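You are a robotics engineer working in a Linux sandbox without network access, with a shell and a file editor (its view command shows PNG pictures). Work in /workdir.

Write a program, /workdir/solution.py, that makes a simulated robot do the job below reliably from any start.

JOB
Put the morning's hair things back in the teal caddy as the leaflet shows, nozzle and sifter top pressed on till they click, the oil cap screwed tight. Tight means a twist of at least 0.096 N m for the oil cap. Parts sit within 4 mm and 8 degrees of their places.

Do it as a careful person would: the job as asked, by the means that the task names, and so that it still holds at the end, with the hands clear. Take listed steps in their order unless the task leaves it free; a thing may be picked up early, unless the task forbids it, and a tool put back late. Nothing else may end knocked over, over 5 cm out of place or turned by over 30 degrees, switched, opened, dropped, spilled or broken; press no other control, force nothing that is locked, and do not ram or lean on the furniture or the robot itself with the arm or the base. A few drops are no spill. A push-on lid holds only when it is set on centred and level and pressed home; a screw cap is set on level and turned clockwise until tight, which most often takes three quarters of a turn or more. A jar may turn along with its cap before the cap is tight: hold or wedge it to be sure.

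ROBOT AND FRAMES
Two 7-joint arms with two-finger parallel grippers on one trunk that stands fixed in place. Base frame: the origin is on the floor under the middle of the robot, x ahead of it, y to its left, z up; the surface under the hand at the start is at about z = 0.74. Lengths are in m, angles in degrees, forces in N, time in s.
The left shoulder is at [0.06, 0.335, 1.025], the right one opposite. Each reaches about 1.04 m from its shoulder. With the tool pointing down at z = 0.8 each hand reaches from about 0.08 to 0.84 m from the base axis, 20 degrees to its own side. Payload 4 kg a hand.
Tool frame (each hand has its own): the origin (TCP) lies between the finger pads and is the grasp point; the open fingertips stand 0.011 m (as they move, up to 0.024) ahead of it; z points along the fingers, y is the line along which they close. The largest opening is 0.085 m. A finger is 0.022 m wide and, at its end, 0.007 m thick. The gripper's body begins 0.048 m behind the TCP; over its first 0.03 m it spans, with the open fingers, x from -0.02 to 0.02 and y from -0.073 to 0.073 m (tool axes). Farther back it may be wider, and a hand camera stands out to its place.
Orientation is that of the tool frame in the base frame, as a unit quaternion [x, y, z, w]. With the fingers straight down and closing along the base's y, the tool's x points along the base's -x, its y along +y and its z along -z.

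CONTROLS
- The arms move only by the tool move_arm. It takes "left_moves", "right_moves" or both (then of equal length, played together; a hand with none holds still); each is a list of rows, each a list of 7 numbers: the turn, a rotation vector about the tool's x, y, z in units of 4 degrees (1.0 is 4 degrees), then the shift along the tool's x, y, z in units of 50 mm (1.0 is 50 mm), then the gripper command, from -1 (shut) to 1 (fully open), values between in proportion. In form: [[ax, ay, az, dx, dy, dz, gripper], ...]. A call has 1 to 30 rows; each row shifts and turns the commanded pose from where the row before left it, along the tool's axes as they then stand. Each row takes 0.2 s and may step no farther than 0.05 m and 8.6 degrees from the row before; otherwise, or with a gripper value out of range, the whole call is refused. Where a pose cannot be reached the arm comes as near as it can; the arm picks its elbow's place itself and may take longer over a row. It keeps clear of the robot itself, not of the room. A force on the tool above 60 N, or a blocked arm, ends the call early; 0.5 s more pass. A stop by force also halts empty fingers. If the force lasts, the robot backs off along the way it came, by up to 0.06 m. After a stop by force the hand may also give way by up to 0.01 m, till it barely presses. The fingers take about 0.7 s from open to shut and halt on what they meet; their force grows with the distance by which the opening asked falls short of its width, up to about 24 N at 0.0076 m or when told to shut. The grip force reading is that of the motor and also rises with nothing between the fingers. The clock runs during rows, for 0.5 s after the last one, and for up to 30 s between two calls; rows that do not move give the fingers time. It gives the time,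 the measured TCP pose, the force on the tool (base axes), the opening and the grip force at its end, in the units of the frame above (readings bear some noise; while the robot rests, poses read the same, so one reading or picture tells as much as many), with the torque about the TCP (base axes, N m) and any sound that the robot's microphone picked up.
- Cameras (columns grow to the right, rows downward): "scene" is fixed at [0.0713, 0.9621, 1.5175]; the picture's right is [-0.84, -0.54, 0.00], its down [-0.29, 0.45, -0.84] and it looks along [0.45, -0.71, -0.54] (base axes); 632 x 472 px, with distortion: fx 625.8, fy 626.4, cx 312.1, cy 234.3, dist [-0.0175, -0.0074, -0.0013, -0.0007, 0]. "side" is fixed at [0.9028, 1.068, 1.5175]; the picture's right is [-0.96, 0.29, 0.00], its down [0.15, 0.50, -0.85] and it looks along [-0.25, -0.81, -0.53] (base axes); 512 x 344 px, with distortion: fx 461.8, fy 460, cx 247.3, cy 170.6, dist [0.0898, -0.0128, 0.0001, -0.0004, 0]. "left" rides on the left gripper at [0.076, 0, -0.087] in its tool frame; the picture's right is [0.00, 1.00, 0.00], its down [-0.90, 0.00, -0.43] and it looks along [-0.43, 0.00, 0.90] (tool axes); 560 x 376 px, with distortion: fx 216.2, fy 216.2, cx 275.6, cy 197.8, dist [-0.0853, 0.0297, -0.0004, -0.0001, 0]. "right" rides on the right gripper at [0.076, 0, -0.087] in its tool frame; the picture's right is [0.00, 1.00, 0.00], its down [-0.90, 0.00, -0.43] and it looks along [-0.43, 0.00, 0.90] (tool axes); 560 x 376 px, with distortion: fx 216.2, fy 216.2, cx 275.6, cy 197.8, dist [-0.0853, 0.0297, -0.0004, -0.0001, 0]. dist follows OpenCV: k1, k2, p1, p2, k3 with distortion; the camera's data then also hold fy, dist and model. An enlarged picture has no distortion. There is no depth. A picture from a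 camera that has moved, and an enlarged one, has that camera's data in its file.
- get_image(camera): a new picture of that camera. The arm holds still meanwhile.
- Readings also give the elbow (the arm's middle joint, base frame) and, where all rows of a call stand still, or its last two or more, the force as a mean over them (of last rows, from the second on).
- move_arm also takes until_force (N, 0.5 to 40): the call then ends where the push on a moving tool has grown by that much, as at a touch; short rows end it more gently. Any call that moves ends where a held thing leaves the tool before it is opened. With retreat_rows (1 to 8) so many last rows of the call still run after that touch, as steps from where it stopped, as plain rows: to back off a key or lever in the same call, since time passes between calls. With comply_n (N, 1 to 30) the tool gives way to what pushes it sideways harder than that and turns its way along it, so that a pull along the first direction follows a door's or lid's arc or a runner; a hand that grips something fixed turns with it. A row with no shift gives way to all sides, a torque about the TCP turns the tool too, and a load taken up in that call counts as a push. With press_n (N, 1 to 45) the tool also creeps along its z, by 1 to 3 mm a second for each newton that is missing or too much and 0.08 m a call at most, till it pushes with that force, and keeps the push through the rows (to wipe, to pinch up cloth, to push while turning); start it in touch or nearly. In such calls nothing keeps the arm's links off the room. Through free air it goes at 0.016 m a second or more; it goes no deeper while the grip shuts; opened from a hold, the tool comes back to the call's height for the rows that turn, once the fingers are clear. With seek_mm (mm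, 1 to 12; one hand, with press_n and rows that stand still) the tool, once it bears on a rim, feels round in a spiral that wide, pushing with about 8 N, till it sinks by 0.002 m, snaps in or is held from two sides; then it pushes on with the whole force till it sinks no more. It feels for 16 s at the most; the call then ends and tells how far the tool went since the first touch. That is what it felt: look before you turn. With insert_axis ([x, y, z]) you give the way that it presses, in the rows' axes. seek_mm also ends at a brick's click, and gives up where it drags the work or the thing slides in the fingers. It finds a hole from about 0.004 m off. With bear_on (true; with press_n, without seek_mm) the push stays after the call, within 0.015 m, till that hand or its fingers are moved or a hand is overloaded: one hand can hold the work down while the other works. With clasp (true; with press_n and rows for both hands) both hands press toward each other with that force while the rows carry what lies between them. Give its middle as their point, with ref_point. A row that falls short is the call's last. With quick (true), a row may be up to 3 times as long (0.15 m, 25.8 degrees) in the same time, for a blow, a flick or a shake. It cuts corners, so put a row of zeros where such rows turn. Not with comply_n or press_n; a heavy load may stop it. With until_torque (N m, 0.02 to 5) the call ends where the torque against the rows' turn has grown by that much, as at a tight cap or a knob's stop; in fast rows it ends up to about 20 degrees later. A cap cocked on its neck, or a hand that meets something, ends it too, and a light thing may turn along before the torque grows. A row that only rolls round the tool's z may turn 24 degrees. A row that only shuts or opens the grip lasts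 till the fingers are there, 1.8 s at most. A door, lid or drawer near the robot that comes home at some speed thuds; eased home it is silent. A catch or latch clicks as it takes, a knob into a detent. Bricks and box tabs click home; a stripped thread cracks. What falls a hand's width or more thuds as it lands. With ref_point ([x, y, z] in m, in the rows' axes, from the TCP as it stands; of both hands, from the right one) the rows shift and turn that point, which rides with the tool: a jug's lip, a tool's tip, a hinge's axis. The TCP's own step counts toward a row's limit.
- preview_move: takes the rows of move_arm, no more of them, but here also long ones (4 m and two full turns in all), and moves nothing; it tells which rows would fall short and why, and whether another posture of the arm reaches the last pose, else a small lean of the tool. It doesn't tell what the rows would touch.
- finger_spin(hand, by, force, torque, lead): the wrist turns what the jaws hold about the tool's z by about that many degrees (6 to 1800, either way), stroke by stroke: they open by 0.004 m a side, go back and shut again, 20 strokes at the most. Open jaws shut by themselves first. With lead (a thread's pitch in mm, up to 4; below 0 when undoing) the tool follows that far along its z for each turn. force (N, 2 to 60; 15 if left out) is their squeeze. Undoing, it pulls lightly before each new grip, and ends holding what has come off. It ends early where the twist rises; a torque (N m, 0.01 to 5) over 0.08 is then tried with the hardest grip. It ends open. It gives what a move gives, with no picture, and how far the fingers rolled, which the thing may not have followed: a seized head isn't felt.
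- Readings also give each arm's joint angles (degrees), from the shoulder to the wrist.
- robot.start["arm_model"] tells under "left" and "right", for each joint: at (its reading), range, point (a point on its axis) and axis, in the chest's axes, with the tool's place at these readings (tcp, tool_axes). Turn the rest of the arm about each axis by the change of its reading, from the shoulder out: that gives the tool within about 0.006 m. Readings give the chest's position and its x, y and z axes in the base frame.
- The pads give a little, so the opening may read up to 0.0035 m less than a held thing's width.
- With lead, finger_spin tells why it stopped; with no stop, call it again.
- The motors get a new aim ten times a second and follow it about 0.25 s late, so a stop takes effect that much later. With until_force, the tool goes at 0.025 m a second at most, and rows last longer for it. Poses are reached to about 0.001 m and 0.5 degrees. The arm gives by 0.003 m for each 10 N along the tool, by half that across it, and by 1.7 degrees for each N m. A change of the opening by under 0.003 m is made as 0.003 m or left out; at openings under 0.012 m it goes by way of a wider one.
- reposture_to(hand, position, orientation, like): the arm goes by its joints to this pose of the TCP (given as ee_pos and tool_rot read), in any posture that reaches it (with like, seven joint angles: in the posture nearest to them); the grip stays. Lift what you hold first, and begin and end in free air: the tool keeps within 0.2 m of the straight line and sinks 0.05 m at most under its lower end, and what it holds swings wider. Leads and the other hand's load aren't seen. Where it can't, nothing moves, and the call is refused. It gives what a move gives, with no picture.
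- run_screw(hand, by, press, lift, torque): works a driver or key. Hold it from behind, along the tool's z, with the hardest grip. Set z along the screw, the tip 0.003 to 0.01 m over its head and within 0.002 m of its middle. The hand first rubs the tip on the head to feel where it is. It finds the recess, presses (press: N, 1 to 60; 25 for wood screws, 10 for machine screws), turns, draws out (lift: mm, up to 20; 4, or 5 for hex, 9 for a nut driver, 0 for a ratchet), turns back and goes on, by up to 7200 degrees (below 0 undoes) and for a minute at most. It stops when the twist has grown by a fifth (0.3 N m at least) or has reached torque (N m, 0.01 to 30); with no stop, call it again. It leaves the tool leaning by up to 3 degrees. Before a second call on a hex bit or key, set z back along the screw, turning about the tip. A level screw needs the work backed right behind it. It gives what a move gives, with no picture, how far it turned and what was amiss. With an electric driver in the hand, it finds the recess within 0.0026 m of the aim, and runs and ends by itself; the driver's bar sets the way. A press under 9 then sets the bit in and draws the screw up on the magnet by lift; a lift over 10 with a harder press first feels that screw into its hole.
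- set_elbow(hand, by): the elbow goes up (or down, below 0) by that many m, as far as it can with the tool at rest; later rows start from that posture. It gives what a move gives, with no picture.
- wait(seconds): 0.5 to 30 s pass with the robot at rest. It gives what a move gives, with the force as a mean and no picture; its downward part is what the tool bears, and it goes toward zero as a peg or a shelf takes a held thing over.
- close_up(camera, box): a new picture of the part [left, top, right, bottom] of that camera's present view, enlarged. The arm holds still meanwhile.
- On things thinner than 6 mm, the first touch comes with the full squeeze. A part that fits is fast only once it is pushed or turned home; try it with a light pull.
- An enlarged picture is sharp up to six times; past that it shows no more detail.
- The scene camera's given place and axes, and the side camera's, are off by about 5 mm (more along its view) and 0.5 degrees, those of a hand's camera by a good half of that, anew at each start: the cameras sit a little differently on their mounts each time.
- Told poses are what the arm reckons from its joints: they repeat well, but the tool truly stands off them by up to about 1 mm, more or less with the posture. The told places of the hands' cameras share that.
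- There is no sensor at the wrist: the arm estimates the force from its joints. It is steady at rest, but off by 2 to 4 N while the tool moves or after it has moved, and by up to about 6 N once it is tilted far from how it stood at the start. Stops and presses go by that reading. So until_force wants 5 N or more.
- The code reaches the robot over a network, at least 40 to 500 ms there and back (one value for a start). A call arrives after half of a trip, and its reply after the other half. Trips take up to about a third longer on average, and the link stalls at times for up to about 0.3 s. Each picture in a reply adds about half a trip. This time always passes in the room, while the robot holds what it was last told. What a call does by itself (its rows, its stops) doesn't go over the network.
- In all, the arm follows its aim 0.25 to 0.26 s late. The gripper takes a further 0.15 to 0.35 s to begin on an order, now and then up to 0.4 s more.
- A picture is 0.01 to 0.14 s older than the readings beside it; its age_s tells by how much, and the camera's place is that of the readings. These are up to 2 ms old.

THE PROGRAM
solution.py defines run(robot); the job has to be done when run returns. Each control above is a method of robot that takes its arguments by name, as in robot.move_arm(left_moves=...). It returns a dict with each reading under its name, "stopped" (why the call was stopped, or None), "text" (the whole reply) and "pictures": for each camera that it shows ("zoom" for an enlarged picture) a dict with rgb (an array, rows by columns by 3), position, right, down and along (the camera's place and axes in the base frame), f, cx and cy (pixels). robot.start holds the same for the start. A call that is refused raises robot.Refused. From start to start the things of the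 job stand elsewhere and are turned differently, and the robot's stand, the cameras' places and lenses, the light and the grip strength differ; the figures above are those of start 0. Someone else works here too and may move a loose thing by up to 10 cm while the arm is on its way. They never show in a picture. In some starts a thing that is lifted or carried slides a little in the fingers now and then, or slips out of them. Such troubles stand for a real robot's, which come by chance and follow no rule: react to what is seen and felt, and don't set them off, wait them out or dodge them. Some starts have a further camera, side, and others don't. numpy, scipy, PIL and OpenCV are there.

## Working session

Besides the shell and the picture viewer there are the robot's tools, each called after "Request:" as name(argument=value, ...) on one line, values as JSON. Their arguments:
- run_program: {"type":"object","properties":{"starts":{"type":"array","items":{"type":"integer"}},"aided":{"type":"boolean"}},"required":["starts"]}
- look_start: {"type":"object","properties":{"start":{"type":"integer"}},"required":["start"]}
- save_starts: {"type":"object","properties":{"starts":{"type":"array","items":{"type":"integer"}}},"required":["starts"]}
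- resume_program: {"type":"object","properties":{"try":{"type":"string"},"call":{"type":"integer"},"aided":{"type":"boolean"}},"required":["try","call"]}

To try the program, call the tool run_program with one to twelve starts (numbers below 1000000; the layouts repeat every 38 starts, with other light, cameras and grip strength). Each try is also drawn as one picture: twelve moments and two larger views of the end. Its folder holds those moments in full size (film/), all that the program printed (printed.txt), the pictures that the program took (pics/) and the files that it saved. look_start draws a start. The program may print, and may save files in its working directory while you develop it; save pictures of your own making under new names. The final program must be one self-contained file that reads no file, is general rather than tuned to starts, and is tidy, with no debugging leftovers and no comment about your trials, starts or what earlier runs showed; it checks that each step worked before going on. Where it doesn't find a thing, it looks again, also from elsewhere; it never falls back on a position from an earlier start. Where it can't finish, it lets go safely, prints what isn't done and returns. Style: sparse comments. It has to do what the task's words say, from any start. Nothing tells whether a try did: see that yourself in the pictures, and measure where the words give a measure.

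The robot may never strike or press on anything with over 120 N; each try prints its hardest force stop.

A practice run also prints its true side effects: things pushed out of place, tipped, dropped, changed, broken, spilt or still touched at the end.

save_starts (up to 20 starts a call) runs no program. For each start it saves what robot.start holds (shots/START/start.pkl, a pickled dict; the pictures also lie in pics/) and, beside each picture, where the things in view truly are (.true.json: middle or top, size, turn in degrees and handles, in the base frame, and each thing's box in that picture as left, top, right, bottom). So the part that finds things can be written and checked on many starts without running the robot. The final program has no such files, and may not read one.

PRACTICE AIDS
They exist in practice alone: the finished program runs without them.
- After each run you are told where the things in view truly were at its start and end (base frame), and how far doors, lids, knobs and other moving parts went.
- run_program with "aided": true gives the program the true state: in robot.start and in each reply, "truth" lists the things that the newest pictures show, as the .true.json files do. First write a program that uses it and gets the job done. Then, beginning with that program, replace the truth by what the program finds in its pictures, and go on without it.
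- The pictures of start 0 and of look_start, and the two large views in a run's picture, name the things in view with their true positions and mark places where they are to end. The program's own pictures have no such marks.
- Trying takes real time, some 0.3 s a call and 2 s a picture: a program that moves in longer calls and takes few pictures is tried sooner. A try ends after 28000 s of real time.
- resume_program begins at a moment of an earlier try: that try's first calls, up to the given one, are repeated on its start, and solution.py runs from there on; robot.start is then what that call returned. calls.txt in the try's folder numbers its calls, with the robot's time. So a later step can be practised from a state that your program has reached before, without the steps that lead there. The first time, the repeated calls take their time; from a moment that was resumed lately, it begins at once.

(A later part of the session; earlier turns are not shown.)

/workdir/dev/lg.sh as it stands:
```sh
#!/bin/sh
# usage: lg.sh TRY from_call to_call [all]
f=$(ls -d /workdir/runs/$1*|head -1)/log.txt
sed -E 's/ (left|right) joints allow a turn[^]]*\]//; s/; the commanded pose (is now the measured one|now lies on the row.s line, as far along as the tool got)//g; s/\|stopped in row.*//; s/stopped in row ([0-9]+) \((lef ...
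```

```bash
cd /workdir; cat src/b_vision.py
```

```text
# ---------------------------------------------------------------- vision

class Camera:
    """What is learnt about a camera: how it sits on its mount, and its colour cast. It is true to noise mm."""

    def __init__(self, noise):
        self.mount, self.white, self.noise = np.eye(4), None, noise


class View:
    """One picture. The spheres are those of the robot, whose part of the picture is left out."""

    def __init__(self, picture, camera, spheres):
        self.camera, self.rgb = camera, picture['rgb']
        self.told = from_axes([picture[key] for key in ('right', 'down', 'along')], picture['position'])
        self.focal = np.array([picture['f'], picture.get('fy', picture['f'])])
        self.principal = np.array([picture['cx'], picture['cy']])
        self.dist = picture.get('dist')
        self.size = np.array(self.rgb.shape[1::-1])
        self.smooth = cv2.GaussianBlur(np.log(self.rgb.astype(np.float32) + 25), (0, 0), 0.8)
        self.clear = self.beside(*spheres)
        self.masks = {}
        if camera.white is None:
            x, y = grid(np.arange(350, 800, 15), np.arange(-450, 450, 15))
            table = self.project(np.c_[x, y, np.full(len(x), TABLE)])
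            seen = self.at(self.rgb, table[self.shows(table)]).astype(float) + 1
            camera.white = np.median(seen / seen.mean(1, keepdims=True), 0)

    @property
    def pose(self):
        return self.told @ self.camera.mount

    @property
    def eye(self):
        return self.pose[:3, 3]

    def project(self, points):
        T = self.pose
        local = (points - T[:3, 3]) @ T[:3, :3]
        u = local[..., :2] / np.maximum(local[..., 2:], 1)
        if self.dist is not None:
            k1, k2, p1, p2 = self.dist[:4]
            x, y = u[..., :1], u[..., 1:]
            r2 = np.minimum(x * x + y * y, 3)
            u = u * (1 + k1 * r2 + k2 * r2 * r2) + np.concatenate(
                [2 * p1 * x * y + p2 * (r2 + 2 * x * x), p1 * (r2 + 2 * y * y) + 2 * p2 * x * y], -1)
        return u * self.focal + self.principal

    def rays(self, pixels):
        u = (np.reshape(pixels, (-1, 2)) - self.principal) / self.focal
        if self.dist is not None:
            u = cv2.undistortPoints(u[:, None], np.eye(3), np.array(self.dist, float))[:, 0]
        rays = np.c_[u, np.ones(len(u))] @ self.pose[:3, :3].T
        return rays / norm(rays, axis=1, keepdims=True)

    def scale(self, point):
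        """Pixels per millimetre at a point."""
        return self.focal[0] / max((point - self.eye) @ self.pose[:3, Z], 1)

    def beside(self, centres, radii):
        v, u = np.mgrid[2:self.size[1]:4, 2:self.size[0]:4]
        offsets, radii = centres - self.eye, radii + 2.5
        far = norm(offsets, axis=1)
        keep = far > radii + 15
        limit = np.sqrt(far[keep] ** 2 - radii[keep] ** 2)
        hit = (self.rays(np.dstack([u, v])) @ offsets[keep].T > limit).any(1).reshape(u.shape)
        return cv2.resize(hit.astype(np.float32), tuple(self.size)) < 0.3

    def at(self, image, pixels):
        u = np.clip(np.round(pixels), 0, self.size - 1).astype(int)
        return image[u[..., 1], u[..., 0]]

    def shows(self, pixels):
        return ((pixels > 3) & (pixels < self.size - 4)).all(-1) & self.at(self.clear, pixels)

    def mask(self, colour, filled=True):
        if (colour, filled) not in self.masks:
            balanced = cv2.GaussianBlur(self.rgb / np.float32(255 * self.camera.white), (0, 0), 0.5)
            hue, saturation, value = cv2.split(cv2.cvtColor(balanced, cv2.COLOR_RGB2HSV))
            mask = np.uint8(np.any([(hue > low) & (hue < high) & (saturation > least) & (value > 0.12)
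                                    for low, high, least in np.reshape(colour, (-1, 3))], 0))
            if filled:
                borders = cv2.findContours(mask, cv2.RETR_EXTERNAL, cv2.CHAIN_APPROX_SIMPLE)[0]
                cv2.drawContours(mask, borders, -1, 1, -1)
            self.masks[colour, filled] = mask
        return self.masks[colour, filled]

    def hides(self, thing, T, points, vague=True):
        """Which of the points lie behind the thing when it is at T."""
        eye = apply(inv(T), [self.eye])[0]
        rays = apply(inv(T), points) - eye
        lengths = norm(rays, axis=1, keepdims=True)
        hidden = norm(np.cross(rays / lengths, thing.middle[:3, 3] - eye), axis=1) < thing.radius
        if hidden.any():
            triangles = thing.points[thing.faces] - eye
            triangles = triangles[(np.sum(thing.normals * triangles[:, 0], 1) < -1e-3) & (thing.solid | vague)]
            rays = np.float32(rays * (1 - 0.8 / lengths))[hidden].T
            a, b, c = np.float32(inv(triangles.swapaxes(1, 2))).swapaxes(0, 1) @ rays
            hidden[hidden] = ((a > 1e-4) & (b > 1e-4) & (c > -1e-4) & (a + b + c > 1)).any(0)
        return hidden

    def visible(self, points, things):
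        seen = self.shows(self.project(points))
        for thing, T in things:
            seen[seen] = ~self.hides(thing, T, points[seen])
        return seen

    def outline(self, thing, T, others=()):
        """Points of the thing along its visible edges, their pixels, and the edges' normals there."""
        corners = apply(T, thing.points)
        facing = np.sum(thing.normals @ T[:3, :3].T * (corners[thing.faces[:, 0]] - self.eye), 1) < 0
        a, b = facing[thing.sides.T]
        edges = thing.edges[(a != b) | (thing.creased & a)]
        pixels = self.project(corners)
        course = pixels[edges[:, 1]] - pixels[edges[:, 0]]
        lengths = norm(course, axis=1).clip(1e-6, 1500)
        total = np.cumsum(lengths)
        spots = np.arange(0.5, total[-1], np.clip(total[-1] / 600, 1.5, 8))
        k = np.searchsorted(total, spots)
        share = ((total[k] - spots) / lengths[k])[:, None]
        points = thing.points[edges[k, 0]] * share + thing.points[edges[k, 1]] * (1 - share)
        seen = self.visible(apply(T, points), others)
        seen[seen] = ~self.hides(thing, T, apply(T, points[seen]), vague=False)
        points, course = points[seen], course[k[seen]]
        return points, self.project(apply(T, points)), course[:, ::-1] * [1, -1] / norm(course, axis=1, keepdims=True)

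    def contrast(self, pixels, normals, reach, step):
        """Offsets along the normals, and how sharply the picture changes at each."""
        offsets = step * np.arange(-np.ceil(reach / step) - 1, np.ceil(reach / step) + 2)
        levels = 0
        for aside in (-1.5, 0, 1.5):
            line = (pixels + aside * normals[:, ::-1] * [1, -1])[:, None] + offsets[:, None] * normals[:, None]
            levels = levels + cv2.remap(self.smooth, np.float32(line), None, cv2.INTER_CUBIC,
                                        borderMode=cv2.BORDER_REPLICATE) / 3
        return offsets[1:-1], norm(levels[:, 2:] - levels[:, :-2], axis=2) / (2 * step)

    def nearest_edge(self, pixels, normals, reach):
        offsets, contrast = self.contrast(pixels, normals, reach + 0.5, 0.5)
        before, here, after = contrast[:, :-2], contrast[:, 1:-1], contrast[:, 2:]
        peak = (here > before) & (here >= after) & (here > 0.02)
        best = np.argmax(peak * np.minimum(here, 0.12) * np.exp(-2 * (offsets[1:-1] / reach) ** 2), 1)
        pick = np.arange(len(pixels)), best
        bend = np.minimum(before[pick] - 2 * here[pick] + after[pick], -1e-9)
        return offsets[best + 1] + 0.25 * (before[pick] - after[pick]) / bend, peak[pick]


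def edge_match(views, thing, T, others=(), slack=0.35):
    """The share of the thing's edges that the pictures show where they belong."""
    found = []
    for view in views:
        _, pixels, normals = view.outline(thing, T, others)
        if len(pixels) > 8:
            reach = max(1.0, slack * view.scale(T[:3, 3]))
            offset, peak = view.nearest_edge(pixels, normals, reach + 1)
            found.append(np.mean(peak & (np.abs(offset) < reach)))
    return np.mean(found) if found else 0


def fit(views, thing, T, spread, axes=None, others=()):
    """Move the thing from T onto the edges in the pictures.

    spread: how far off T may be, along and about the given axes (the thing's own if left out).
    """
    axes = T @ thing.middle if axes is None else axes
    spread, rng, x = np.array(spread, float), np.random.default_rng(0), np.zeros(6)

    def moved(x):
        return axes @ pose(x[..., 3:] * spread[3:], x[..., :3] * spread[:3]) @ inv(axes) @ T

    for search, reach in (1, 0), (0.4, 0), (0, 3), (0, 2), (0, 1.5):
        terms = []
        for view in views:
            points, pixels, normals = view.outline(thing, moved(x), others)
            if len(points) > 8:
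                nudged = view.project(apply(moved(x + 0.01 * np.eye(6)), points))
                terms.append((view, pixels, normals, np.sum((nudged - pixels) * normals, 2).T / 0.01))
        if not terms:
            break
        x = x + (search_step(terms, x, search, rng) if search else refine_step(terms, x, reach, axes[:3, 3]))
    return moved(x)


def search_step(terms, x, search, rng):
    """Try many small moves and close in on those that put the most edges on contrast."""
    tables = []
    for view, pixels, normals, slope in terms:
        every = slice(None, None, 1 + len(pixels) // 200)
        reach = np.clip(3 * search * np.percentile(norm(slope, axis=1), 90), 4, 150)
        offsets, contrast = view.contrast(pixels[every], normals[every], reach, 1)
        strength = contrast / (contrast + 0.05)
        tables.append((strength - gaussian_filter1d(strength, 5), slope[every], len(offsets) // 2))
    trials = search * rng.normal(size=(3000, 6))
    for blur in (1 / 25, 1 / 40, 0, 0):
        score = -0.004 * np.sum((x + trials) ** 2, 1)
        for strength, slope, middle in tables:
            index = np.clip(trials @ slope.T + middle + 0.5, 0, 2 * middle).astype(int)
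            strength = gaussian_filter1d(strength, max(0.6, blur * middle))
            score += strength[np.arange(len(slope)), index].mean(1) / len(tables)
        best = trials[np.argsort(-score)[:25]]
        trials = np.vstack([best, np.repeat(best, 40, 0) + search * max(3 * blur, 0.04) * rng.normal(size=(1000, 6))])
    return best[0]


def refine_step(terms, x, reach, place):
    slopes, misses, shares = [], [], []
    for view, pixels, normals, slope in terms:
        noise = max(0.5, view.camera.noise * view.scale(place))
        offset, found = view.nearest_edge(pixels, normals, 2 * reach * noise)
        slopes.append(slope[found] / noise)
        misses.append(offset[found] / noise)
        shares.append(np.full(found.sum(), min(1, 40 / len(pixels))))
    slope, miss, share = np.vstack(slopes), np.hstack(misses), np.hstack(shares)
    step = np.zeros(6)
    for _ in range(6):
        weight = share / (1 + ((miss - slope @ step) / (0.6 * reach)) ** 2)
        step = np.linalg.solve(slope.T * weight @ slope + np.eye(6), slope.T @ (weight * miss) - x)
    return step


def evidence(view, thing, T):
    """How well a picture agrees with the thing being at T, and how much that picture counts."""
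    hulls = [view.project(apply(T, part.points)) for part in thing.parts]
    low, high = np.vstack(hulls).min(0), np.vstack(hulls).max(0)
    if (high < 0).any() or (low > view.size).any() or (high - low > 3 * view.size).any():
        return 0, 0
    scale = view.scale(T[:3, 3])
    rim = int(np.clip(6 * scale, 3, 20))
    corner = np.floor(low).astype(int) - rim
    drawn = np.zeros(np.ceil(high - corner + rim).astype(int)[::-1], np.uint8)
    for k in np.argsort([-norm((T @ part.box[0])[:3, 3] - view.eye) for part in thing.parts]):
        cv2.fillConvexPoly(drawn, cv2.convexHull(np.int32(8 * (hulls[k] - corner))), 1 + int(k >= thing.plain), shift=3)
    around = (cv2.dilate(np.uint8(drawn == 1), np.ones((2 * rim + 1,) * 2, np.uint8)) > 0) & (drawn == 0)
    (u0, v0), (u1, v1) = np.maximum(corner, 0), np.minimum(corner + drawn.shape[::-1], view.size)
    window, part = np.s_[v0:v1, u0:u1], np.s_[v0 - corner[1]:v1 - corner[1], u0 - corner[0]:u1 - corner[0]]
    inside, around = view.clear[window] & (drawn[part] == 1), view.clear[window] & around[part]
    shown = inside.sum() / (np.sum(drawn == 1) + 1)
    if shown < 0.3 or not around.any():
        return 0, 0
    weight = shown ** 2 * min(scale, 1.5)
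    if thing.colour is None:
        return 1.5 * edge_match([view], thing, T, slack=1.0) - 0.3, weight
    mask = view.mask(thing.colour)[window]
    return mask[inside].mean() - mask[around].mean(), weight


def support(views, thing, T):
    scores, weights = np.transpose([evidence(view, thing, T) for view in views])
    return scores @ weights / (weights.sum() + 0.15)


def blobs(view, thing):
    """Pixels at which the middle of the thing's coloured part may be."""
    _, _, stats, centres = cv2.connectedComponentsWithStats(view.mask(thing.colour))
    size = np.ptp(thing.tinted, axis=0).max()
    for area, centre in zip(stats[1:, 4], centres[1:]):
        ray = view.rays(centre)[0]
        if area > 12 and ray[Z] < -0.2:
            scale = view.scale(view.eye + ray * (TABLE + 20 - view.eye[Z]) / ray[Z])
            if 0.04 < area / (size * scale) ** 2 < 2:
                yield centre


def mouths(views, thing):
    """Places where the bright rim of an open mouth shows, for a thing that has no colour."""
    x, y = np.meshgrid(np.arange(250, 920, 1.5), np.arange(-600, 600, 1.5))
    plane = np.dstack([x, y, np.full_like(x, TABLE + thing.height)])
    radius = 1.5 * np.hypot(*np.mgrid[-14:15, -14:15])
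    template = np.float32(np.exp(-((radius - 15.2) / 2.5) ** 2))
    template = (template - template[radius < 21].mean()) * (radius < 21)
    for view in views:
        pixels = view.project(plane)
        flat = cv2.remap(view.smooth.mean(2), np.float32(pixels), None, cv2.INTER_LINEAR)
        match = cv2.matchTemplate(np.pad(flat, 14), np.float32(template), cv2.TM_CCOEFF_NORMED) * view.shows(pixels)
        for _ in range(3):
            row, column = np.unravel_index(match.argmax(), match.shape)
            yield pose(at=plane[row, column] - [0, 0, thing.height])
            cv2.circle(match, (int(column), int(row)), 15, 0, -1)


def guesses(views, thing, allowed):
    if thing.colour is None:
        yield from filter(allowed, mouths(views, thing))
        return
    for view in views:
        for pixel in blobs(view, thing):
            ray = view.rays(pixel)[0]
            for rests, level in product(thing.rests, thing.levels):
                rests = along(Z, level) @ rests
                spots = apply(rests, [(thing.tinted.min(0) + thing.tinted.max(0)) / 2])[:, 0]
                poses = pose(at=view.eye + np.outer((spots[:, Z] - view.eye[Z]) / ray[Z], ray) - spots) @ rests
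                if any(map(allowed, poses[::4])):
                    score, k = max((evidence(view, thing, T)[0], k) for k, T in enumerate(poses))
                    if score > 0.15:
                        yield poses[k]


def on_table(T):
    return 200 < T[X, 3] < 980 and abs(T[Y, 3]) < 700


def climb(views, thing, T, steps=(6, 3, 1.5)):
    """Slide and turn a guess on the table while the pictures agree with it better."""
    score = support(views, thing, T)
    lying = abs(T[Z, Z]) < 0.9
    for step in steps:
        heading = about(Z, np.degrees(np.arctan2(T[Y, Z], T[X, Z])) * lying)
        moves = [heading @ along(axis, way * step) @ inv(heading) for axis in (X, Y) for way in (-1, 1)]
        moves += [about(Z, way * step * 60 / max(thing.radius, 30)) for way in (-1, 1) if thing.step or lying]
        for move in moves * 2:
            for _ in range(4):
                centre = pose(at=(T @ thing.middle)[:3, 3])
                trial = centre @ move @ inv(centre) @ T
                better = support(views, thing, trial)
                if better <= score:
                    break
                score, T = better, trial
    return score, T


def spot(views, thing, allowed=on_table):
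    """The thing's likeliest pose on the table, and the support for it."""
    def odds(found):
        score, T = found
        unusual = np.abs(T[Z, :3] - thing.rests[0][0, Z, :3]).max() > 0.5
        return score - 0.12 * unusual - max(0, abs(T[Y, 3]) - 470) / 400

    ranked = sorted(((support(views, thing, T), T) for T in guesses(views, thing, allowed)), key=odds, reverse=True)
    distinct = []
    for score, T in ranked:
        if score > 0.5 * ranked[0][0] and all(
                norm(T[:3, 3] - other[:3, 3]) > 25 or apart(T, other)[1] > 45 for other in distinct):
            distinct.append(T)
    return max((climb(views, thing, T) for T in distinct[:4]), key=odds, default=(0, None))
```

```bash
cd /workdir; sh dev/lg.sh 017_start19 262 440; cat runs/017_start19/printed.txt
```

```text
c262 > left=15 -> [684.4 165. 867.2] o=85.1 F=[-0.3 0.5 2.4] q=[11 51 16 68 -42 64 98] 
c263 fit powder shaker moved [-1.8 -2.1 -0.6] [0.1 0.2 -0.1] match [0.91] 087_powder_shaker
c263 read_print powder shaker (View) 080_read_print
c263 = read_print None [powder shaker at [602.3 46.8 812.1] err [0.3 0.8 0.1] yaw_err 0.1 tilt 0.2/0]
c263 = find_front None [powder shaker at [602.3 46.8 812.1] err [0.3 0.8 0.1] yaw_err 0.1 tilt 0.2/0]
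c263 = true_up None [powder shaker at [600.2 45.4 812.6] err [-1.8 -0.6 0.6] yaw_err 0.4 tilt 0.1/0]
c263 = put None [sifter top at [600.2 45.4 869.6] err [-1.8 -0.6 0.6] yaw_err 0.0 tilt 0.2/0]
c263 put hair band jar 
c263 choose_pick hair band jar [756.2 -377.9 740. ] 081_choose_pick
c263 = choose_pick (2.39,right,Grips,[0. 0. 60.])
c264 > left=15 -> [219.5 339.7 1100.4] o=85.1 F=[-0.1 -0.2 1.2] q=[21 -23 13 113 5 89 86] 
c265 > right=15 -> [710.7 -422.9 874. ] o=84.7 F=[0.2 0.5 -1.3] q=[-7 56 3 47 -2 76 55] 
c268 fit hair band jar moved [0.1 -0.7 -0.2] [0. 0. -0.] match [0.87] 088_hair_band_jar
c268 = measure None [hair band jar at [756.3 -377.1 768.8] err [-0.7 0.9 -0.2] yaw_err 0.0 tilt 0.0/0]
c268 choose_pick hair band jar [756.3 -377.1 739.8] 084_choose_pick
c268 = choose_pick (2.40,right,Grips,[0. 0. 60.])
c269 > right=2 -> [756.5 -375.9 842.8] o=70.0 F=[1.1 2.6 0.2] q=[-3 66 3 31 -3 83 50] 
c270 fit hair band jar moved [0. 0. 0.2] [0.1 -0.1 -0. ] match [0.87, 0.94] 089_hair_band_jar
c270 = measure None [hair band jar at [756.4 -377. 768.9] err [-0.6 1. -0.1] yaw_err 0.0 tilt 0.2/0]
c271 > right=1 -> [756.4 -377.2 835.8] o=70.0 F=[1.1 1.5 1.5] q=[-3 67 3 32 -3 82 50] 
c272 > right=1 -> [756.3 -377.1 830.8] o=70.0 F=[1.3 2.4 0.9] q=[-3 67 3 33 -3 80 50] 
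c273 > right=4 until_force=8 -> [757.3 -376. 801.3] o=70.0 F=[1.9 2.4 -0.4] q=[-3 68 3 35 -3 77 50] 
c274 > right=1 -> [757.6 -376.7 802.7] o=53.6 F=[1.5 2.5 2.6] q=[-3 68 3 34 -3 78 50] 
c275 > right=3 -> [757.3 -377. 826.5] o=53.6 F=[1.2 1.2 -1.3] q=[-3 67 3 32 -3 81 50] 
c275 = choose_seat 285
c275 insert right 285 
c276 > right=26 -> [701.3 -164.7 1007. ] o=0.7 F=[1.4 2.7 0.4] q=[14 58 -1 20 1 103 70] STOP r15 the held thing left the tool|heard: thud
c276 raised Trouble the hair band jar slipped out of the fingers
c276 find_again hair band jar 
c277 > right=15 -> [684.2 -368.8 957.4] o=85.1 F=[1.7 0.3 0.3] q=[-9 33 1 84 -19 43 41] 
c281 search hair band jar (View,View,View,View) [701.2 -165.9 973.2] 
c281 = search (View,View,View,View) [hair band jar at [579.7 -99.5 766.9] err [1.7 1.5 0.9] yaw_err 0.0 tilt 90.0/89]
c281 = find_again None [hair band jar at [579.7 -99.5 766.9] err [1.7 1.5 0.9] yaw_err 0.0 tilt 90.0/89]
c281 choose_pick hair band jar [608.7 -100. 766.9] 087_choose_pick
c281 = choose_pick (15.38,right,Grips,[-0. -14.6 20. ])
c282 > right=9 -> [523.9 -98. 876.5] o=85.1 F=[1.2 -0.5 -1.4] q=[35 38 14 86 -10 57 -19] 
c285 fit hair band jar moved [-1. 0.8 0.5] [-0.5 -0.4 -0.8] match [0.69] 090_hair_band_jar
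c285 fit hair band jar moved [-0.6 0.7 0.5] [-0.5 -0.4 -0.9] match [0.68] 091_hair_band_jar
c285 fit hair band jar moved [-2.6 0.5 -0.6] [-0.5 3.3 -0.7] match [0.68] 092_hair_band_jar
c285 = measure None [hair band jar at [577.7 -100.4 766.1] err [-0.3 0.6 0.1] yaw_err 0.0 tilt 90.5/89]
c285 choose_pick hair band jar [606.7 -99.4 766.4] 090_choose_pick
c285 = choose_pick (14.03,right,Grips,[-0. -17.1 20. ])
c286 > right=2 -> [586.5 -101.3 847.9] o=70.3 F=[0.3 0.9 0.3] q=[30 46 12 76 -10 59 -14] 
c287 fit hair band jar moved [-0.4 0.2 0.4] [1.1 0.4 2.3] match [0.65, 0.8] 093_hair_band_jar
c287 = measure None [hair band jar at [577.3 -100.8 765.9] err [-0.7 0.2 -0.1] yaw_err 0.0 tilt 89.4/89]
c287 choose_pick hair band jar [606.3 -100.1 765.6] 092_choose_pick
c287 = choose_pick (14.29,right,Grips,[-3. -11.2 20. ])
c288 > right=2 -> [587. -118. 839.] o=70.3 F=[2.1 0.5 0.2] q=[17 44 4 82 -20 53 -1] 
c289 fit hair band jar moved [0.2 -0.9 -0.5] [-0.8 -0.3 0.7] match [0.65, 0.77] 094_hair_band_jar
c289 = measure None [hair band jar at [577.8 -100.6 766.8] err [-0.2 0.4 0.8] yaw_err 0.0 tilt 90.2/89]
c290 > right=1 -> [586.6 -115.7 833.8] o=67.2 F=[1.6 -0.6 -0.4] q=[17 45 4 82 -20 52 -1] 
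c291 > right=1 -> [587.2 -114.6 829.5] o=67.2 F=[1.9 -1. -0.4] q=[18 45 4 82 -20 51 -1] 
c292 > right=6 until_force=8 -> [587. -103.5 778.8] o=67.2 F=[1.2 1.3 -0.1] q=[18 50 3 83 -21 45 0] 
c293 > right=1 -> [587. -103.7 778.9] o=51.4 F=[1.2 1.2 0.1] q=[18 50 3 83 -21 45 0] 
c294 > right=3 -> [586.7 -103.5 804. ] o=51.4 F=[0.8 1. 0.7] q=[18 48 3 83 -20 48 -1] 
c294 choose_handover right hair band jar 094_choose_handover
c294 = choose_handover ([450. 0. 910.],[-0. -0. 60.])
c294 hand_over right [450. 0. 910.] [-0. -0. 60.] 
c295 > right=19 -> [450.2 -0.7 910.1] o=51.4 F=[-2.7 1.7 1.7] q=[-12 65 -20 114 -86 72 16] 
c298 fit hair band jar moved [0.8 0.4 0.4] [-0.2 -0.5 -0.2] match [0.76, 0.78, 0.77] 095_hair_band_jar
c298 fit hair band jar moved [0.8 0.4 0.4] [-0.2 -0.5 -0.2] match [0.78, 0.78, 0.77] 096_hair_band_jar
c299 > left=11 -> [420.1 12.3 988.7] o=70.3 F=[0.5 -1.8 -0.4] q=[45 18 -9 100 25 52 23] 
c300 fit hair band jar moved [-0.1 -0.1 0. ] [0.4 0.2 -0.1] match [0.8, 0.85] 097_hair_band_jar
c301 > left=1 -> [423.4 12. 981. ] o=70.3 F=[0.4 -0.8 -0.8] q=[44 19 -9 100 25 51 23] 
c302 > left=1 -> [424.9 12.4 977.8] o=70.3 F=[0.2 -1. -2. ] q=[44 19 -9 100 25 51 23] 
c303 > left=4 until_force=8 -> [435.3 11.8 949.2] o=70.3 F=[-0.1 -1.1 0.3] q=[44 22 -8 102 27 46 22] 
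c304 > left=1 -> [435.4 12. 949.4] o=53.6 F=[0.4 -0.8 0.6] q=[44 22 -8 102 27 46 22] 
c305 > right=1 -> [449.9 -0.7 910.1] o=85.1 F=[-2.9 2. 2.4] q=[-12 65 -20 114 -86 72 16] 
c306 > right=3 -> [449.8 -70.7 910.3] o=85.1 F=[-1.9 1.7 3. ] q=[-19 64 -16 113 -76 77 13] 
c307 > wait seconds=0.5 
c309 fit hair band jar moved [-0.3 0.2 -0.3] [-0.2 0.2 -0.1] match [0.66, 0.77] 098_hair_band_jar
c309 route failed 096_route
c309 raised Trouble there is no clear way for the right hand
c310 > right=1 -> [449.7 -70.3 910.2] o=85.1 F=[-2. 1.7 2.8] q=[-19 64 -16 113 -76 77 13] 
c311 > right=3 -> [450.8 -121. 909.8] o=85.1 F=[-2.8 1.7 2.1] q=[-24 63 -13 112 -70 81 11] 
c311 = choose_seat 315
c311 insert left 315 
c312 > right=22 -> [219. -340.9 1100.5] o=85.1 F=[1.1 1.7 -0.9] q=[-27 -22 -12 112 -5 90 23] 
c313 > left=18 -> [671.7 4. 855. ] o=53.6 F=[-0.7 -0.2 0.7] q=[29 65 4 32 -4 83 -23] 
c316 fit hair band jar moved [0.4 1.5 -1.7] [1.1 -0.2 0. ] match [0.95, 0.24, 0.37] 100_hair_band_jar
c316 fit hair band jar moved [0.5 2. -2.1] [1.5 -0.3 0. ] match [0.94, 0.22, 0.62] 101_hair_band_jar
c317 > left=1 -> [672.8 2.5 844.9] o=53.6 F=[0. 0.6 0.9] q=[30 64 5 36 -4 79 -23] 
c320 fit hair band jar moved [-0. -0.1 0.1] [-0.1 -0. -0. ] match [0.93, 0.27, 0.43] 103_hair_band_jar
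c320 fit hair band jar moved [-0. -0.1 0.1] [-0.1 -0. -0. ] match [0.93, 0.27, 0.43] 104_hair_band_jar
c321 > left=1 -> [672.6 2.2 839.8] o=53.6 F=[0.2 0.9 0.3] q=[30 64 5 36 -4 78 -23] 
c322 > left=5 until_force=7 -> [672.2 2.7 832.3] o=53.6 F=[-0.6 1.6 1.1] q=[30 65 5 37 -4 78 -23] STOP r4 touch
c323 > left=10 press_n=10 insert_axis=[-0.02, 0.0, 1.0] seek_mm=3 -> [671.7 2.1 815.4] o=53.6 F=[0.6 1.6 0.7] q=[30 66 5 37 -4 76 -24] STOP r10 it sank and bears again, or is held from two sides|the l
c324 > left=1 -> [671.6 2.1 815.3] o=70.7 F=[0.4 1.4 0.7] q=[30 66 5 37 -4 76 -24] 
c325 > left=3 -> [671.5 2.3 857.7] o=70.7 F=[0.6 0. -0.3] q=[30 64 5 34 -4 82 -24] 
c326 fit hair band jar moved [-0.5 -0. -0. ] [-0. -0.5 -0.4] match [0.91] 105_hair_band_jar
c326 = check_seated -0.01 [hair band jar at [671.2 2.3 782.1] err [-0.8 0.3 -0.9] yaw_err 0.0 tilt 0.0/0]
c326 = put None [hair band jar at [671.2 2.3 782.1] err [-0.8 0.3 -0.9] yaw_err 0.0 tilt 0.0/0]
c326 put hairbrush 
c326 choose_pick hairbrush [518.5 -397.7 748. ] 103_choose_pick
c326 = choose_pick (44.86,right,Grips,[-0. -18. 66.])
c327 > left=19 -> [220.9 340.6 1099.5] o=70.7 F=[-0.9 0.3 -0.2] q=[12 -22 9 113 3 89 -31] 
c328 > right=10 -> [519.7 -397. 861.6] o=85.1 F=[2.2 0.8 2.1] q=[-19 34 -16 98 12 50 -1] 
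c331 fit hairbrush moved [0.3 -1.8 -0.4] [1.5 -0.5 -0.1] match [0.9] 106_hairbrush
c331 = measure None [hairbrush at [601.2 -396.9 754.3] err [-0.8 1.1 2.3] yaw_err 0.2 tilt 88.5/90]
c331 choose_pick hairbrush [516.7 -398.7 747.6] 106_choose_pick
c331 = choose_pick (44.84,right,Grips,[-0. -18. 66.])
c332 > right=2 -> [580. -397.3 831.7] o=70.0 F=[1. 0.1 -0.5] q=[-16 42 -15 88 13 50 -1] 
c333 fit hairbrush moved [0. 0.1 -0. ] [0.3 -0.1 -0.1] match [0.91, 0.13] 107_hairbrush
c333 fit hairbrush moved [0. -1.9 -0.1] [1.7 -0.2 -0.2] match [0.91, 0.14] 108_hairbrush
c333 fit hairbrush moved [-0.5 1.7 0.4] [0.4 -0.3 -0.7] match [0.38, 0.54] 109_hairbrush
c333 raised Trouble the hairbrush is not where it was thought to be
c334 > right=1 -> [579.2 -397.7 831.6] o=84.0 F=[1. 0. -1.] q=[-17 42 -15 89 13 49 -1] 
c335 > right=3 -> [578.2 -397.2 881.7] o=84.0 F=[1.5 0.1 0. ] q=[-17 38 -16 86 11 56 0] 
c335 find_again hairbrush 
c336 > right=4 -> [626.6 -406.2 1017.8] o=84.0 F=[0.6 0.2 0.5] q=[-12 39 -10 57 6 85 -16] 
c340 search hairbrush (View,View,View,View) [601.3 -396.9 749.8] 
c340 = search (View,View,View,View) [hairbrush at [657.4 -400.6 752.5] err [1.4 0.4 0.5] yaw_err -0.2 tilt 90.0/90]
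c340 = find_again None [hairbrush at [657.4 -400.6 752.5] err [1.4 0.4 0.5] yaw_err -0.2 tilt 90.0/90]
c340 choose_pick hairbrush [572.7 -403.2 748. ] 108_choose_pick
c340 = choose_pick (44.76,right,Grips,[-0. -18. 66.])
c341 > right=4 -> [574.1 -403.1 860.9] o=84.0 F=[2.1 0.9 0.8] q=[-17 40 -15 87 12 55 0] 
c344 fit hairbrush moved [0. -1.6 -0.2] [1.7 -0.3 -0.6] match [0.89] 110_hairbrush
c344 = measure None [hairbrush at [655.5 -400.7 754.1] err [-0.5 0.3 2.1] yaw_err 0.0 tilt 88.3/90]
c344 choose_pick hairbrush [571.1 -403.7 747.1] 111_choose_pick
c344 = choose_pick (44.66,right,Grips,[-0. -18. 66.])
c345 > right=2 -> [634.7 -400.8 832. ] o=70.0 F=[-0.1 1.8 0.4] q=[-14 48 -14 76 13 56 0] 
c346 fit hairbrush moved [0. 0.7 -0. ] [0.6 -0.1 0.7] match [0.94, 0.93] 111_hairbrush
c346 = measure None [hairbrush at [655.5 -400.8 753.4] err [-0.5 0.2 1.4] yaw_err 0.1 tilt 87.7/90]
c347 > right=1 -> [634.2 -401.9 823.4] o=31.8 F=[1.4 0.7 1.3] q=[-15 48 -14 77 12 54 1] 
c348 > right=1 -> [633.8 -401.1 818.9] o=31.8 F=[1.6 0.6 1.5] q=[-15 48 -14 77 12 53 1] 
c349 > right=6 until_force=8 -> [635.7 -401.8 765.9] o=31.8 F=[1.7 -0.1 1.8] q=[-14 53 -13 79 13 47 0] 
c350 > right=1 -> [635.8 -401.7 766.3] o=16.1 F=[1.7 -0.1 1.7] q=[-14 53 -13 79 13 47 0] 
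c351 > right=3 -> [636.4 -401.2 790.7] o=16.1 F=[2.3 0.2 -2.3] q=[-14 51 -13 78 13 50 0] 
c351 choose_handover right hairbrush 113_choose_handover
c351 = choose_handover None
c351 set_down right 
c354 fit hairbrush moved [0.2 -0. 1. ] [-1.8 -0.4 0.2] match [0.79, 0.53, 0.55] 112_hairbrush
c354 fit hairbrush moved [0.1 -0.1 1. ] [-2.1 -0.2 0.2] match [0.8, 0.56, 0.54] 113_hairbrush
c354 choose_stand right hairbrush [0. -84.7 748. ] 115_choose_stand
c354 = choose_stand [417.6 43.4 748. ]
c355 > right=15 -> [450. -11.9 789.9] o=16.1 F=[1. 1.9 0.2] q=[44 44 7 94 -4 43 -97] 
c358 fit hairbrush moved [-0.3 0.8 0.3] [0.5 0.3 0.1] match [0.89, 0.78, 0.8] 114_hairbrush
c358 fit hairbrush moved [-0.3 0.9 0.3] [0.6 0.3 0.1] match [0.88, 0.77, 0.82] 115_hairbrush
c359 > right=3 until_force=6 -> [450.7 -11.4 766.3] o=16.1 F=[0.9 2.3 4.8] q=[44 46 6 94 -4 40 -96] 
c360 > right=1 -> [450.6 -11.6 766.2] o=32.5 F=[0.7 2.1 -0.8] q=[44 46 6 94 -4 40 -96] 
c361 > right=4 -> [449.5 -10.7 827.5] o=32.5 F=[1.5 1.4 -1. ] q=[44 40 7 92 -4 49 -96] 
c361 choose_pick hairbrush [417.6 43.4 748. ] 117_choose_pick
c361 = choose_pick (3.97,left,Grips,[-0. -18. 66.])
c362 > right=14 -> [220.5 -339.3 1100.3] o=32.5 F=[0.7 1.4 0.8] q=[24 -23 15 113 6 90 -110] 
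c363 > left=13 -> [418.6 42.1 862. ] o=85.1 F=[0.6 -0.6 -0.5] q=[35 33 -5 99 4 49 18] 
c366 fit hairbrush moved [0.8 1.2 -1.1] [1.6 0.4 -1.6] match [0.8] 116_hairbrush
c366 fit hairbrush moved [-0.4 1.4 -1.2] [0.9 -0.7 0.1] match [0.41] 117_hairbrush
c366 = measure None [hairbrush at [460.1 -28.6 751.3] err [-0.9 0.4 -0.7] yaw_err -0.4 tilt 88.4/90]
c366 choose_pick hairbrush [418.2 44.9 744.3] 120_choose_pick
c366 = choose_pick (5.16,left,Grips,[-0. -20.5 66. ])
c367 > left=2 -> [451.6 -9.6 832.1] o=70.3 F=[0.4 0.3 0. ] q=[36 41 -6 90 2 49 18] 
c368 fit hairbrush moved [-0.1 0. 0.1] [-0.2 0.3 0.7] match [0.86, 0.76] 118_hairbrush
c368 = measure None [hairbrush at [460.2 -28.7 751.2] err [-0.8 0.3 -0.8] yaw_err -0.7 tilt 88.6/90]
c369 > left=1 -> [451.4 -10.5 824.2] o=32.5 F=[1.4 1.1 0.7] q=[36 41 -6 90 3 47 18] 
c370 > left=1 -> [451.4 -10.3 819. ] o=32.5 F=[1. 0. 1.4] q=[36 42 -6 90 3 47 18] 
c371 > left=6 until_force=8 -> [451.2 -11.5 766.5] o=32.5 F=[-0.6 0.1 1. ] q=[37 47 -5 92 4 40 18] 
c372 > left=1 -> [451. -11.5 766.4] o=16.1 F=[-0.7 0.5 1.5] q=[37 47 -5 92 4 40 17] 
c373 > left=3 -> [451.4 -12.4 791.9] o=16.1 F=[0.7 0.7 0.3] q=[37 44 -5 91 4 43 17] 
c373 choose_handover left hairbrush 122_choose_handover
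c373 = choose_handover ([450. 90. 910.],[-0. -0. 136.4])
c373 hand_over left [450. 90. 910.] [-0. -0. 136.4] 
c374 > left=30 -> [394.8 58.7 890.7] o=0.0 F=[0.9 -0.5 1.7] q=[12 44 13 111 -66 77 -84] STOP r30 the held thing left the tool|heard: thud
c374 raised Trouble the hairbrush slipped out of the fingers
c375 > left=1 -> [394.8 58.6 890.8] o=39.9 F=[0.9 -0.6 1.6] q=[12 44 13 111 -66 77 -84] 
c376 > left=3 -> [409.5 99.6 916. ] o=39.9 F=[1.2 0.1 1.8] q=[8 42 15 108 -60 83 -86] 
c376 find_again hairbrush 
c377 > left=9 -> [400.7 193.9 980.7] o=85.1 F=[0.5 0.5 0.2] q=[15 14 17 110 -32 66 -62] 
c381 search hairbrush (View,View,View,View) [374.8 52.5 872.5] 
c381 = search (View,View,View,View) [hairbrush at [311.2 71.4 752.5] err [-0.8 -11.6 -3.5] yaw_err -158.9 tilt 90.0/83]
c381 = find_again None [hairbrush at [311.2 71.4 752.5] err [-0.8 -11.6 -3.5] yaw_err -158.9 tilt 90.0/83]
c381 choose_pick hairbrush [395.2 81.8 748. ] 123_choose_pick
c381 = choose_pick (4.80,left,Grips,[-0. -17.7 62.9])
c382 > left=11 -> [285.1 68.1 870.3] o=85.1 F=[0.6 1.6 1.2] q=[41 24 -2 115 -9 48 -44] 
c385 fit hairbrush moved [3.1 0.2 -1.4] [-0.4 3.4 0.1] match [0.62] 119_hairbrush
c385 fit hairbrush moved [3.2 -3. -2.3] [0.9 3.4 0.5] match [0.62] 120_hairbrush
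c385 fit hairbrush moved [-0.3 3.1 -2.7] [-1.7 -0.1 1. ] match [0.66] 121_hairbrush
c385 = measure None [hairbrush at [313.4 77.8 752.3] err [1.4 -5.2 -3.7] yaw_err -165.5 tilt 90.4/83]
c385 choose_pick hairbrush [398.2 78.5 748.4] 126_choose_pick
c385 = choose_pick (6.16,left,Grips,[-0. -20.2 62.4])
c386 > left=2 -> [347. 78.3 831.4] o=70.3 F=[0.1 0.9 0.3] q=[34 32 -3 109 -6 47 -32] 
c387 fit hairbrush moved [0.2 -1.5 -1.3] [2.1 0.2 -1.2] match [0.55, 0.5] 122_hairbrush
c387 fit hairbrush moved [0. 2.2 -1.4] [-2.3 0.2 2.3] match [0.64, 0.51] 123_hairbrush
c387 = measure None [hairbrush at [311.9 77.9 753.8] err [-0.1 -5.1 -2.2] yaw_err -165.7 tilt 88.3/83]
c388 > left=1 -> [346.2 77.5 824.8] o=32.5 F=[0.2 1.1 1.7] q=[35 34 -2 107 -6 49 -33] 
c389 > left=1 -> [345.7 76.4 820.5] o=32.5 F=[1.5 1. 1.9] q=[35 35 -2 107 -6 48 -33] 
c390 > left=6 until_force=8 -> [335. 78. 768.8] o=32.5 F=[1.2 1.5 1.6] q=[35 40 -3 110 -7 40 -33] 
c391 > left=1 -> [334.9 77.8 769.2] o=16.1 F=[1.6 1.5 1.1] q=[35 40 -3 110 -7 40 -32] 
c392 > left=3 -> [335. 77.7 794.6] o=16.1 F=[-0.1 0.8 0.1] q=[35 37 -3 110 -7 44 -33] 
c392 choose_handover left hairbrush 128_choose_handover
c392 = choose_handover ([450. 0. 910.],[-0. -0. 136.4])
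c392 hand_over left [450. 0. 910.] [-0. -0. 136.4] 
c393 > left=11 -> [449.7 -0.2 909.7] o=15.7 F=[1.3 1.4 1.9] q=[6 50 -17 80 -34 75 7] 
c396 fit hairbrush moved [0.8 -0.5 2.1] [2.4 0.8 -0.1] match [0.7, 0.0, 0.16] 124_hairbrush
c396 fit hairbrush moved [-0.1 -3.5 0.5] [0. 0.5 0.1] match [0.51, 0.0, 0.19] 125_hairbrush
c397 > right=22 -> [298. 22.4 936.6] o=62.3 F=[1.7 -0.1 0.6] q=[86 49 -16 110 70 93 -119] 
c398 fit hairbrush moved [0.5 -1.4 -0. ] [1.3 0.4 -0. ] match [0.79, 0.12] 126_hairbrush
c399 > right=1 -> [306.5 24.4 937. ] o=62.3 F=[2.6 -0.2 0.7] q=[84 48 -16 108 70 93 -117] 
c400 > right=1 -> [310.8 22.1 937. ] o=62.3 F=[2.1 -0.3 0.2] q=[84 48 -16 109 70 92 -117] 
c401 > right=1 -> [310.3 24.1 935.8] o=62.3 F=[2.5 0. 0. ] q=[84 49 -16 108 70 92 -117] 
c402 > right=1 -> [311.4 23. 935.8] o=62.3 F=[2.1 -0.1 0.4] q=[84 48 -16 109 70 92 -117] 
c403 > right=7 until_force=8 -> [373.3 5.3 916.7] o=62.3 F=[3.3 -0.1 2.1] q=[78 50 -12 112 77 86 -119] 
c404 > right=1 -> [371.8 6.4 915.6] o=27.6 F=[0.7 2. 1.6] q=[78 50 -12 112 77 86 -118] 
c404 raised Trouble the fingers did not close on the hairbrush
c405 > right=1 -> [372.7 5.8 917.5] o=42.0 F=[1.7 0.3 1. ] q=[78 50 -12 112 77 86 -119] 
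c406 > right=3 -> [326.3 19.1 931.9] o=42.0 F=[2.6 -0.2 -0.2] q=[83 49 -14 110 72 91 -117] 
c406 choose_handover left hairbrush 130_choose_handover
c406 = choose_handover ([450. 0. 910.],[0. 0.9 137.7])
c406 hand_over left [450. 0. 910.] [0. 0.9 137.7] 
c407 > right=27 -> [220.6 -340.1 1099.6] o=42.0 F=[2.4 1.3 -2. ] q=[26 -23 16 113 6 90 -133] 
c410 fit hairbrush moved [-0.2 -0.7 0.2] [-0.3 -0.3 -0.1] match [0.79, 0.0, 0.15] 127_hairbrush
c410 fit hairbrush moved [-0.3 -8.8 -1.6] [0.1 -0.1 0. ] match [0.61, 0.0, 0.2] 128_hairbrush
c411 > right=24 -> [293.6 19. 932.5] o=61.9 F=[-0.5 -0.9 1.8] q=[89 52 -14 114 73 94 -126] 
c412 fit hairbrush moved [-0.2 0.3 0. ] [-0.3 -0.2 -0.5] match [0.75, 0.15] 129_hairbrush
c413 > right=1 -> [301.6 17.1 931.3] o=61.9 F=[1.6 -0.7 1. ] q=[89 51 -14 115 74 93 -127] 
c414 > right=1 -> [306.2 15.9 930.1] o=61.9 F=[0.3 -0.2 1.4] q=[88 52 -13 115 75 93 -127] 
c415 > right=7 until_force=8 -> [371.1 4.7 918. ] o=61.9 F=[1.3 0.5 1.4] q=[81 53 -10 118 83 88 -129] 
c416 > right=1 -> [369.8 6.8 916.4] o=25.5 F=[0.8 4.3 0.9] q=[81 52 -10 118 84 88 -128] 
c416 raised Trouble the fingers did not close on the hairbrush
c417 > right=1 -> [370.8 5. 918.5] o=39.9 F=[1.3 0.9 1.2] q=[81 52 -10 118 83 88 -129] 
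c418 > right=3 -> [322.2 13.7 927.4] o=39.9 F=[2.3 0.2 1.2] q=[87 52 -12 116 77 92 -128] 
c418 choose_handover left hairbrush 132_choose_handover
c418 = choose_handover ([450. 0. 910.],[-0. -0. 136.4])
c418 hand_over left [450. 0. 910.] [-0. -0. 136.4] 
c419 > right=28 -> [219.6 -340.6 1099.4] o=39.9 F=[2.1 1.2 0. ] q=[30 -24 18 113 7 90 -138] 
c422 fit hairbrush moved [0.1 -1.3 0. ] [0.7 0.1 -0.1] match [0.78, 0.0, 0.19] 130_hairbrush
c422 fit hairbrush moved [0.1 -1.8 -0. ] [0.9 0. -0.1] match [0.78, 0.0, 0.15] 131_hairbrush
c423 > right=24 -> [299.2 28. 942.4] o=61.9 F=[1.7 -0.3 1. ] q=[89 47 -10 108 67 90 -116] 
c424 fit hairbrush moved [-0.4 -0.9 -0.1] [0.4 -0.4 -0.3] match [0.77, 0.1] 132_hairbrush
c425 > right=1 -> [307.5 25.7 942.1] o=61.9 F=[0.7 -0.7 1.6] q=[88 46 -10 109 68 89 -116] 
c426 > right=1 -> [310.8 24.5 940.4] o=61.9 F=[0.3 -0.6 1.9] q=[88 46 -10 109 68 88 -116] 
c427 > right=1 -> [312.1 24.7 940.5] o=61.9 F=[1.1 -0.1 1.3] q=[88 46 -10 109 68 88 -116] 
c428 > right=7 until_force=8 -> [373.9 7.5 919.9] o=61.9 F=[1.2 -0.5 1.5] q=[81 48 -7 112 75 82 -118] 
c429 > right=1 -> [372.5 9.2 919.3] o=25.5 F=[3. 2.9 1.1] q=[81 48 -7 112 76 82 -118] 
c429 raised Trouble the fingers did not close on the hairbrush
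c430 > right=1 -> [373.6 7.3 920.5] o=39.9 F=[2.4 -0.1 1.1] q=[81 48 -7 112 76 82 -118] 
c431 > right=3 -> [327.5 20.6 935.2] o=39.9 F=[2. -0.8 1.6] q=[86 47 -9 110 70 86 -116] 
c431 choose_handover left hairbrush 134_choose_handover
c431 = choose_handover ([450. 0. 910.],[0. 0.9 137.7])
c431 hand_over left [450. 0. 910.] [0. 0.9 137.7] 
c432 > right=27 -> [218.7 -340.4 1100.3] o=39.9 F=[1.1 -0.7 -0.7] q=[32 -24 19 113 8 90 -135] 
c435 fit hairbrush moved [0.2 0.2 0.1] [0. 0.2 -0.1] match [0.79, 0.0, 0.17] 133_hairbrush
c435 fit hairbrush moved [0.2 -7.7 -1.8] [0.3 0.4 -0. ] match [0.63, 0.0, 0.25] 134_hairbrush
c436 > right=24 -> [295.6 21.3 936. ] o=61.9 F=[0.5 1.1 3. ] q=[91 50 -12 114 72 92 -125] 
c437 fit hairbrush moved [0.3 -0.8 -0.1] [0.3 0.3 0.1] match [0.8, 0.18] 135_hairbrush
c438 > right=1 -> [303.9 20.6 934.7] o=61.9 F=[-0.1 -0.2 2.4] q=[90 50 -11 114 73 92 -124] 
c439 > right=1 -> [307.7 19.9 933.5] o=61.9 F=[1.1 0.6 2.3] q=[89 50 -11 114 73 91 -125] 
c440 > right=7 until_force=8 -> [372.8 8.3 920.2] o=61.9 F=[1.7 -0.9 1.9] q=[82 52 -7 116 82 86 -126] 
Trying again: the hair band jar slipped out of the fingers.
Trying again: there is no clear way for the right hand.
Trying again: the hairbrush is not where it was thought to be.
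Trying again: the hairbrush slipped out of the fingers.
Trying again: the fingers did not close on the hairbrush.
Trying again: the fingers did not close on the hairbrush.
Trying again: the fingers did not close on the hairbrush.
Trying again: the fingers did not close on the hairbrush.
Trying again: the fingers did not close on the hairbrush.
Giving up: the fingers did not close on the hairbrush.
Not done: hairbrush, comb.
sim 821 s, real 1173 s, calls 483
```

```bash
cd /workdir/runs/017_start19; python ../../tools_m.py /tmp/m.png 2 1.0 ov/119_hairbrush.jpg ov/122_hairbrush.jpg ov/126_hairbrush.jpg ov/124_hairbrush.jpg 2>&1 | tail -1; cat ../../tools_m.py
```

```text
import sys, cv2, numpy as np
def montage(imgs, cols, out, scale=1.0, labels=None):
    ims=[cv2.imread(i) if isinstance(i,str) else i for i in imgs]
    h=max(i.shape[0] for i in ims); w=max(i.shape[1] for i in ims)
    rows=(len(ims)+cols-1)//cols
    M=np.zeros((rows*h,cols*w,3),np.uint8)
    for k,i in enumerate(ims):
        i=i.copy()
        if labels: cv2.putText(i,str(labels[k]),(5,22),0,0.7,(0,0,255),2)
        M[k//cols*h:k//cols*h+i.shape[0],k%cols*w:k%cols*w+i.shape[1]]=i
    if scale!=1: M=cv2.resize(M,None,fx=scale,fy=scale,interpolation=cv2.INTER_AREA)
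    cv2.imwrite(out,M)
if __name__=='__main__':
    import os
    montage(sys.argv[4:],int(sys.argv[2]),sys.argv[1],float(sys.argv[3]),[os.path.basename(a)[:-4] for a in sys.argv[4:]])
```

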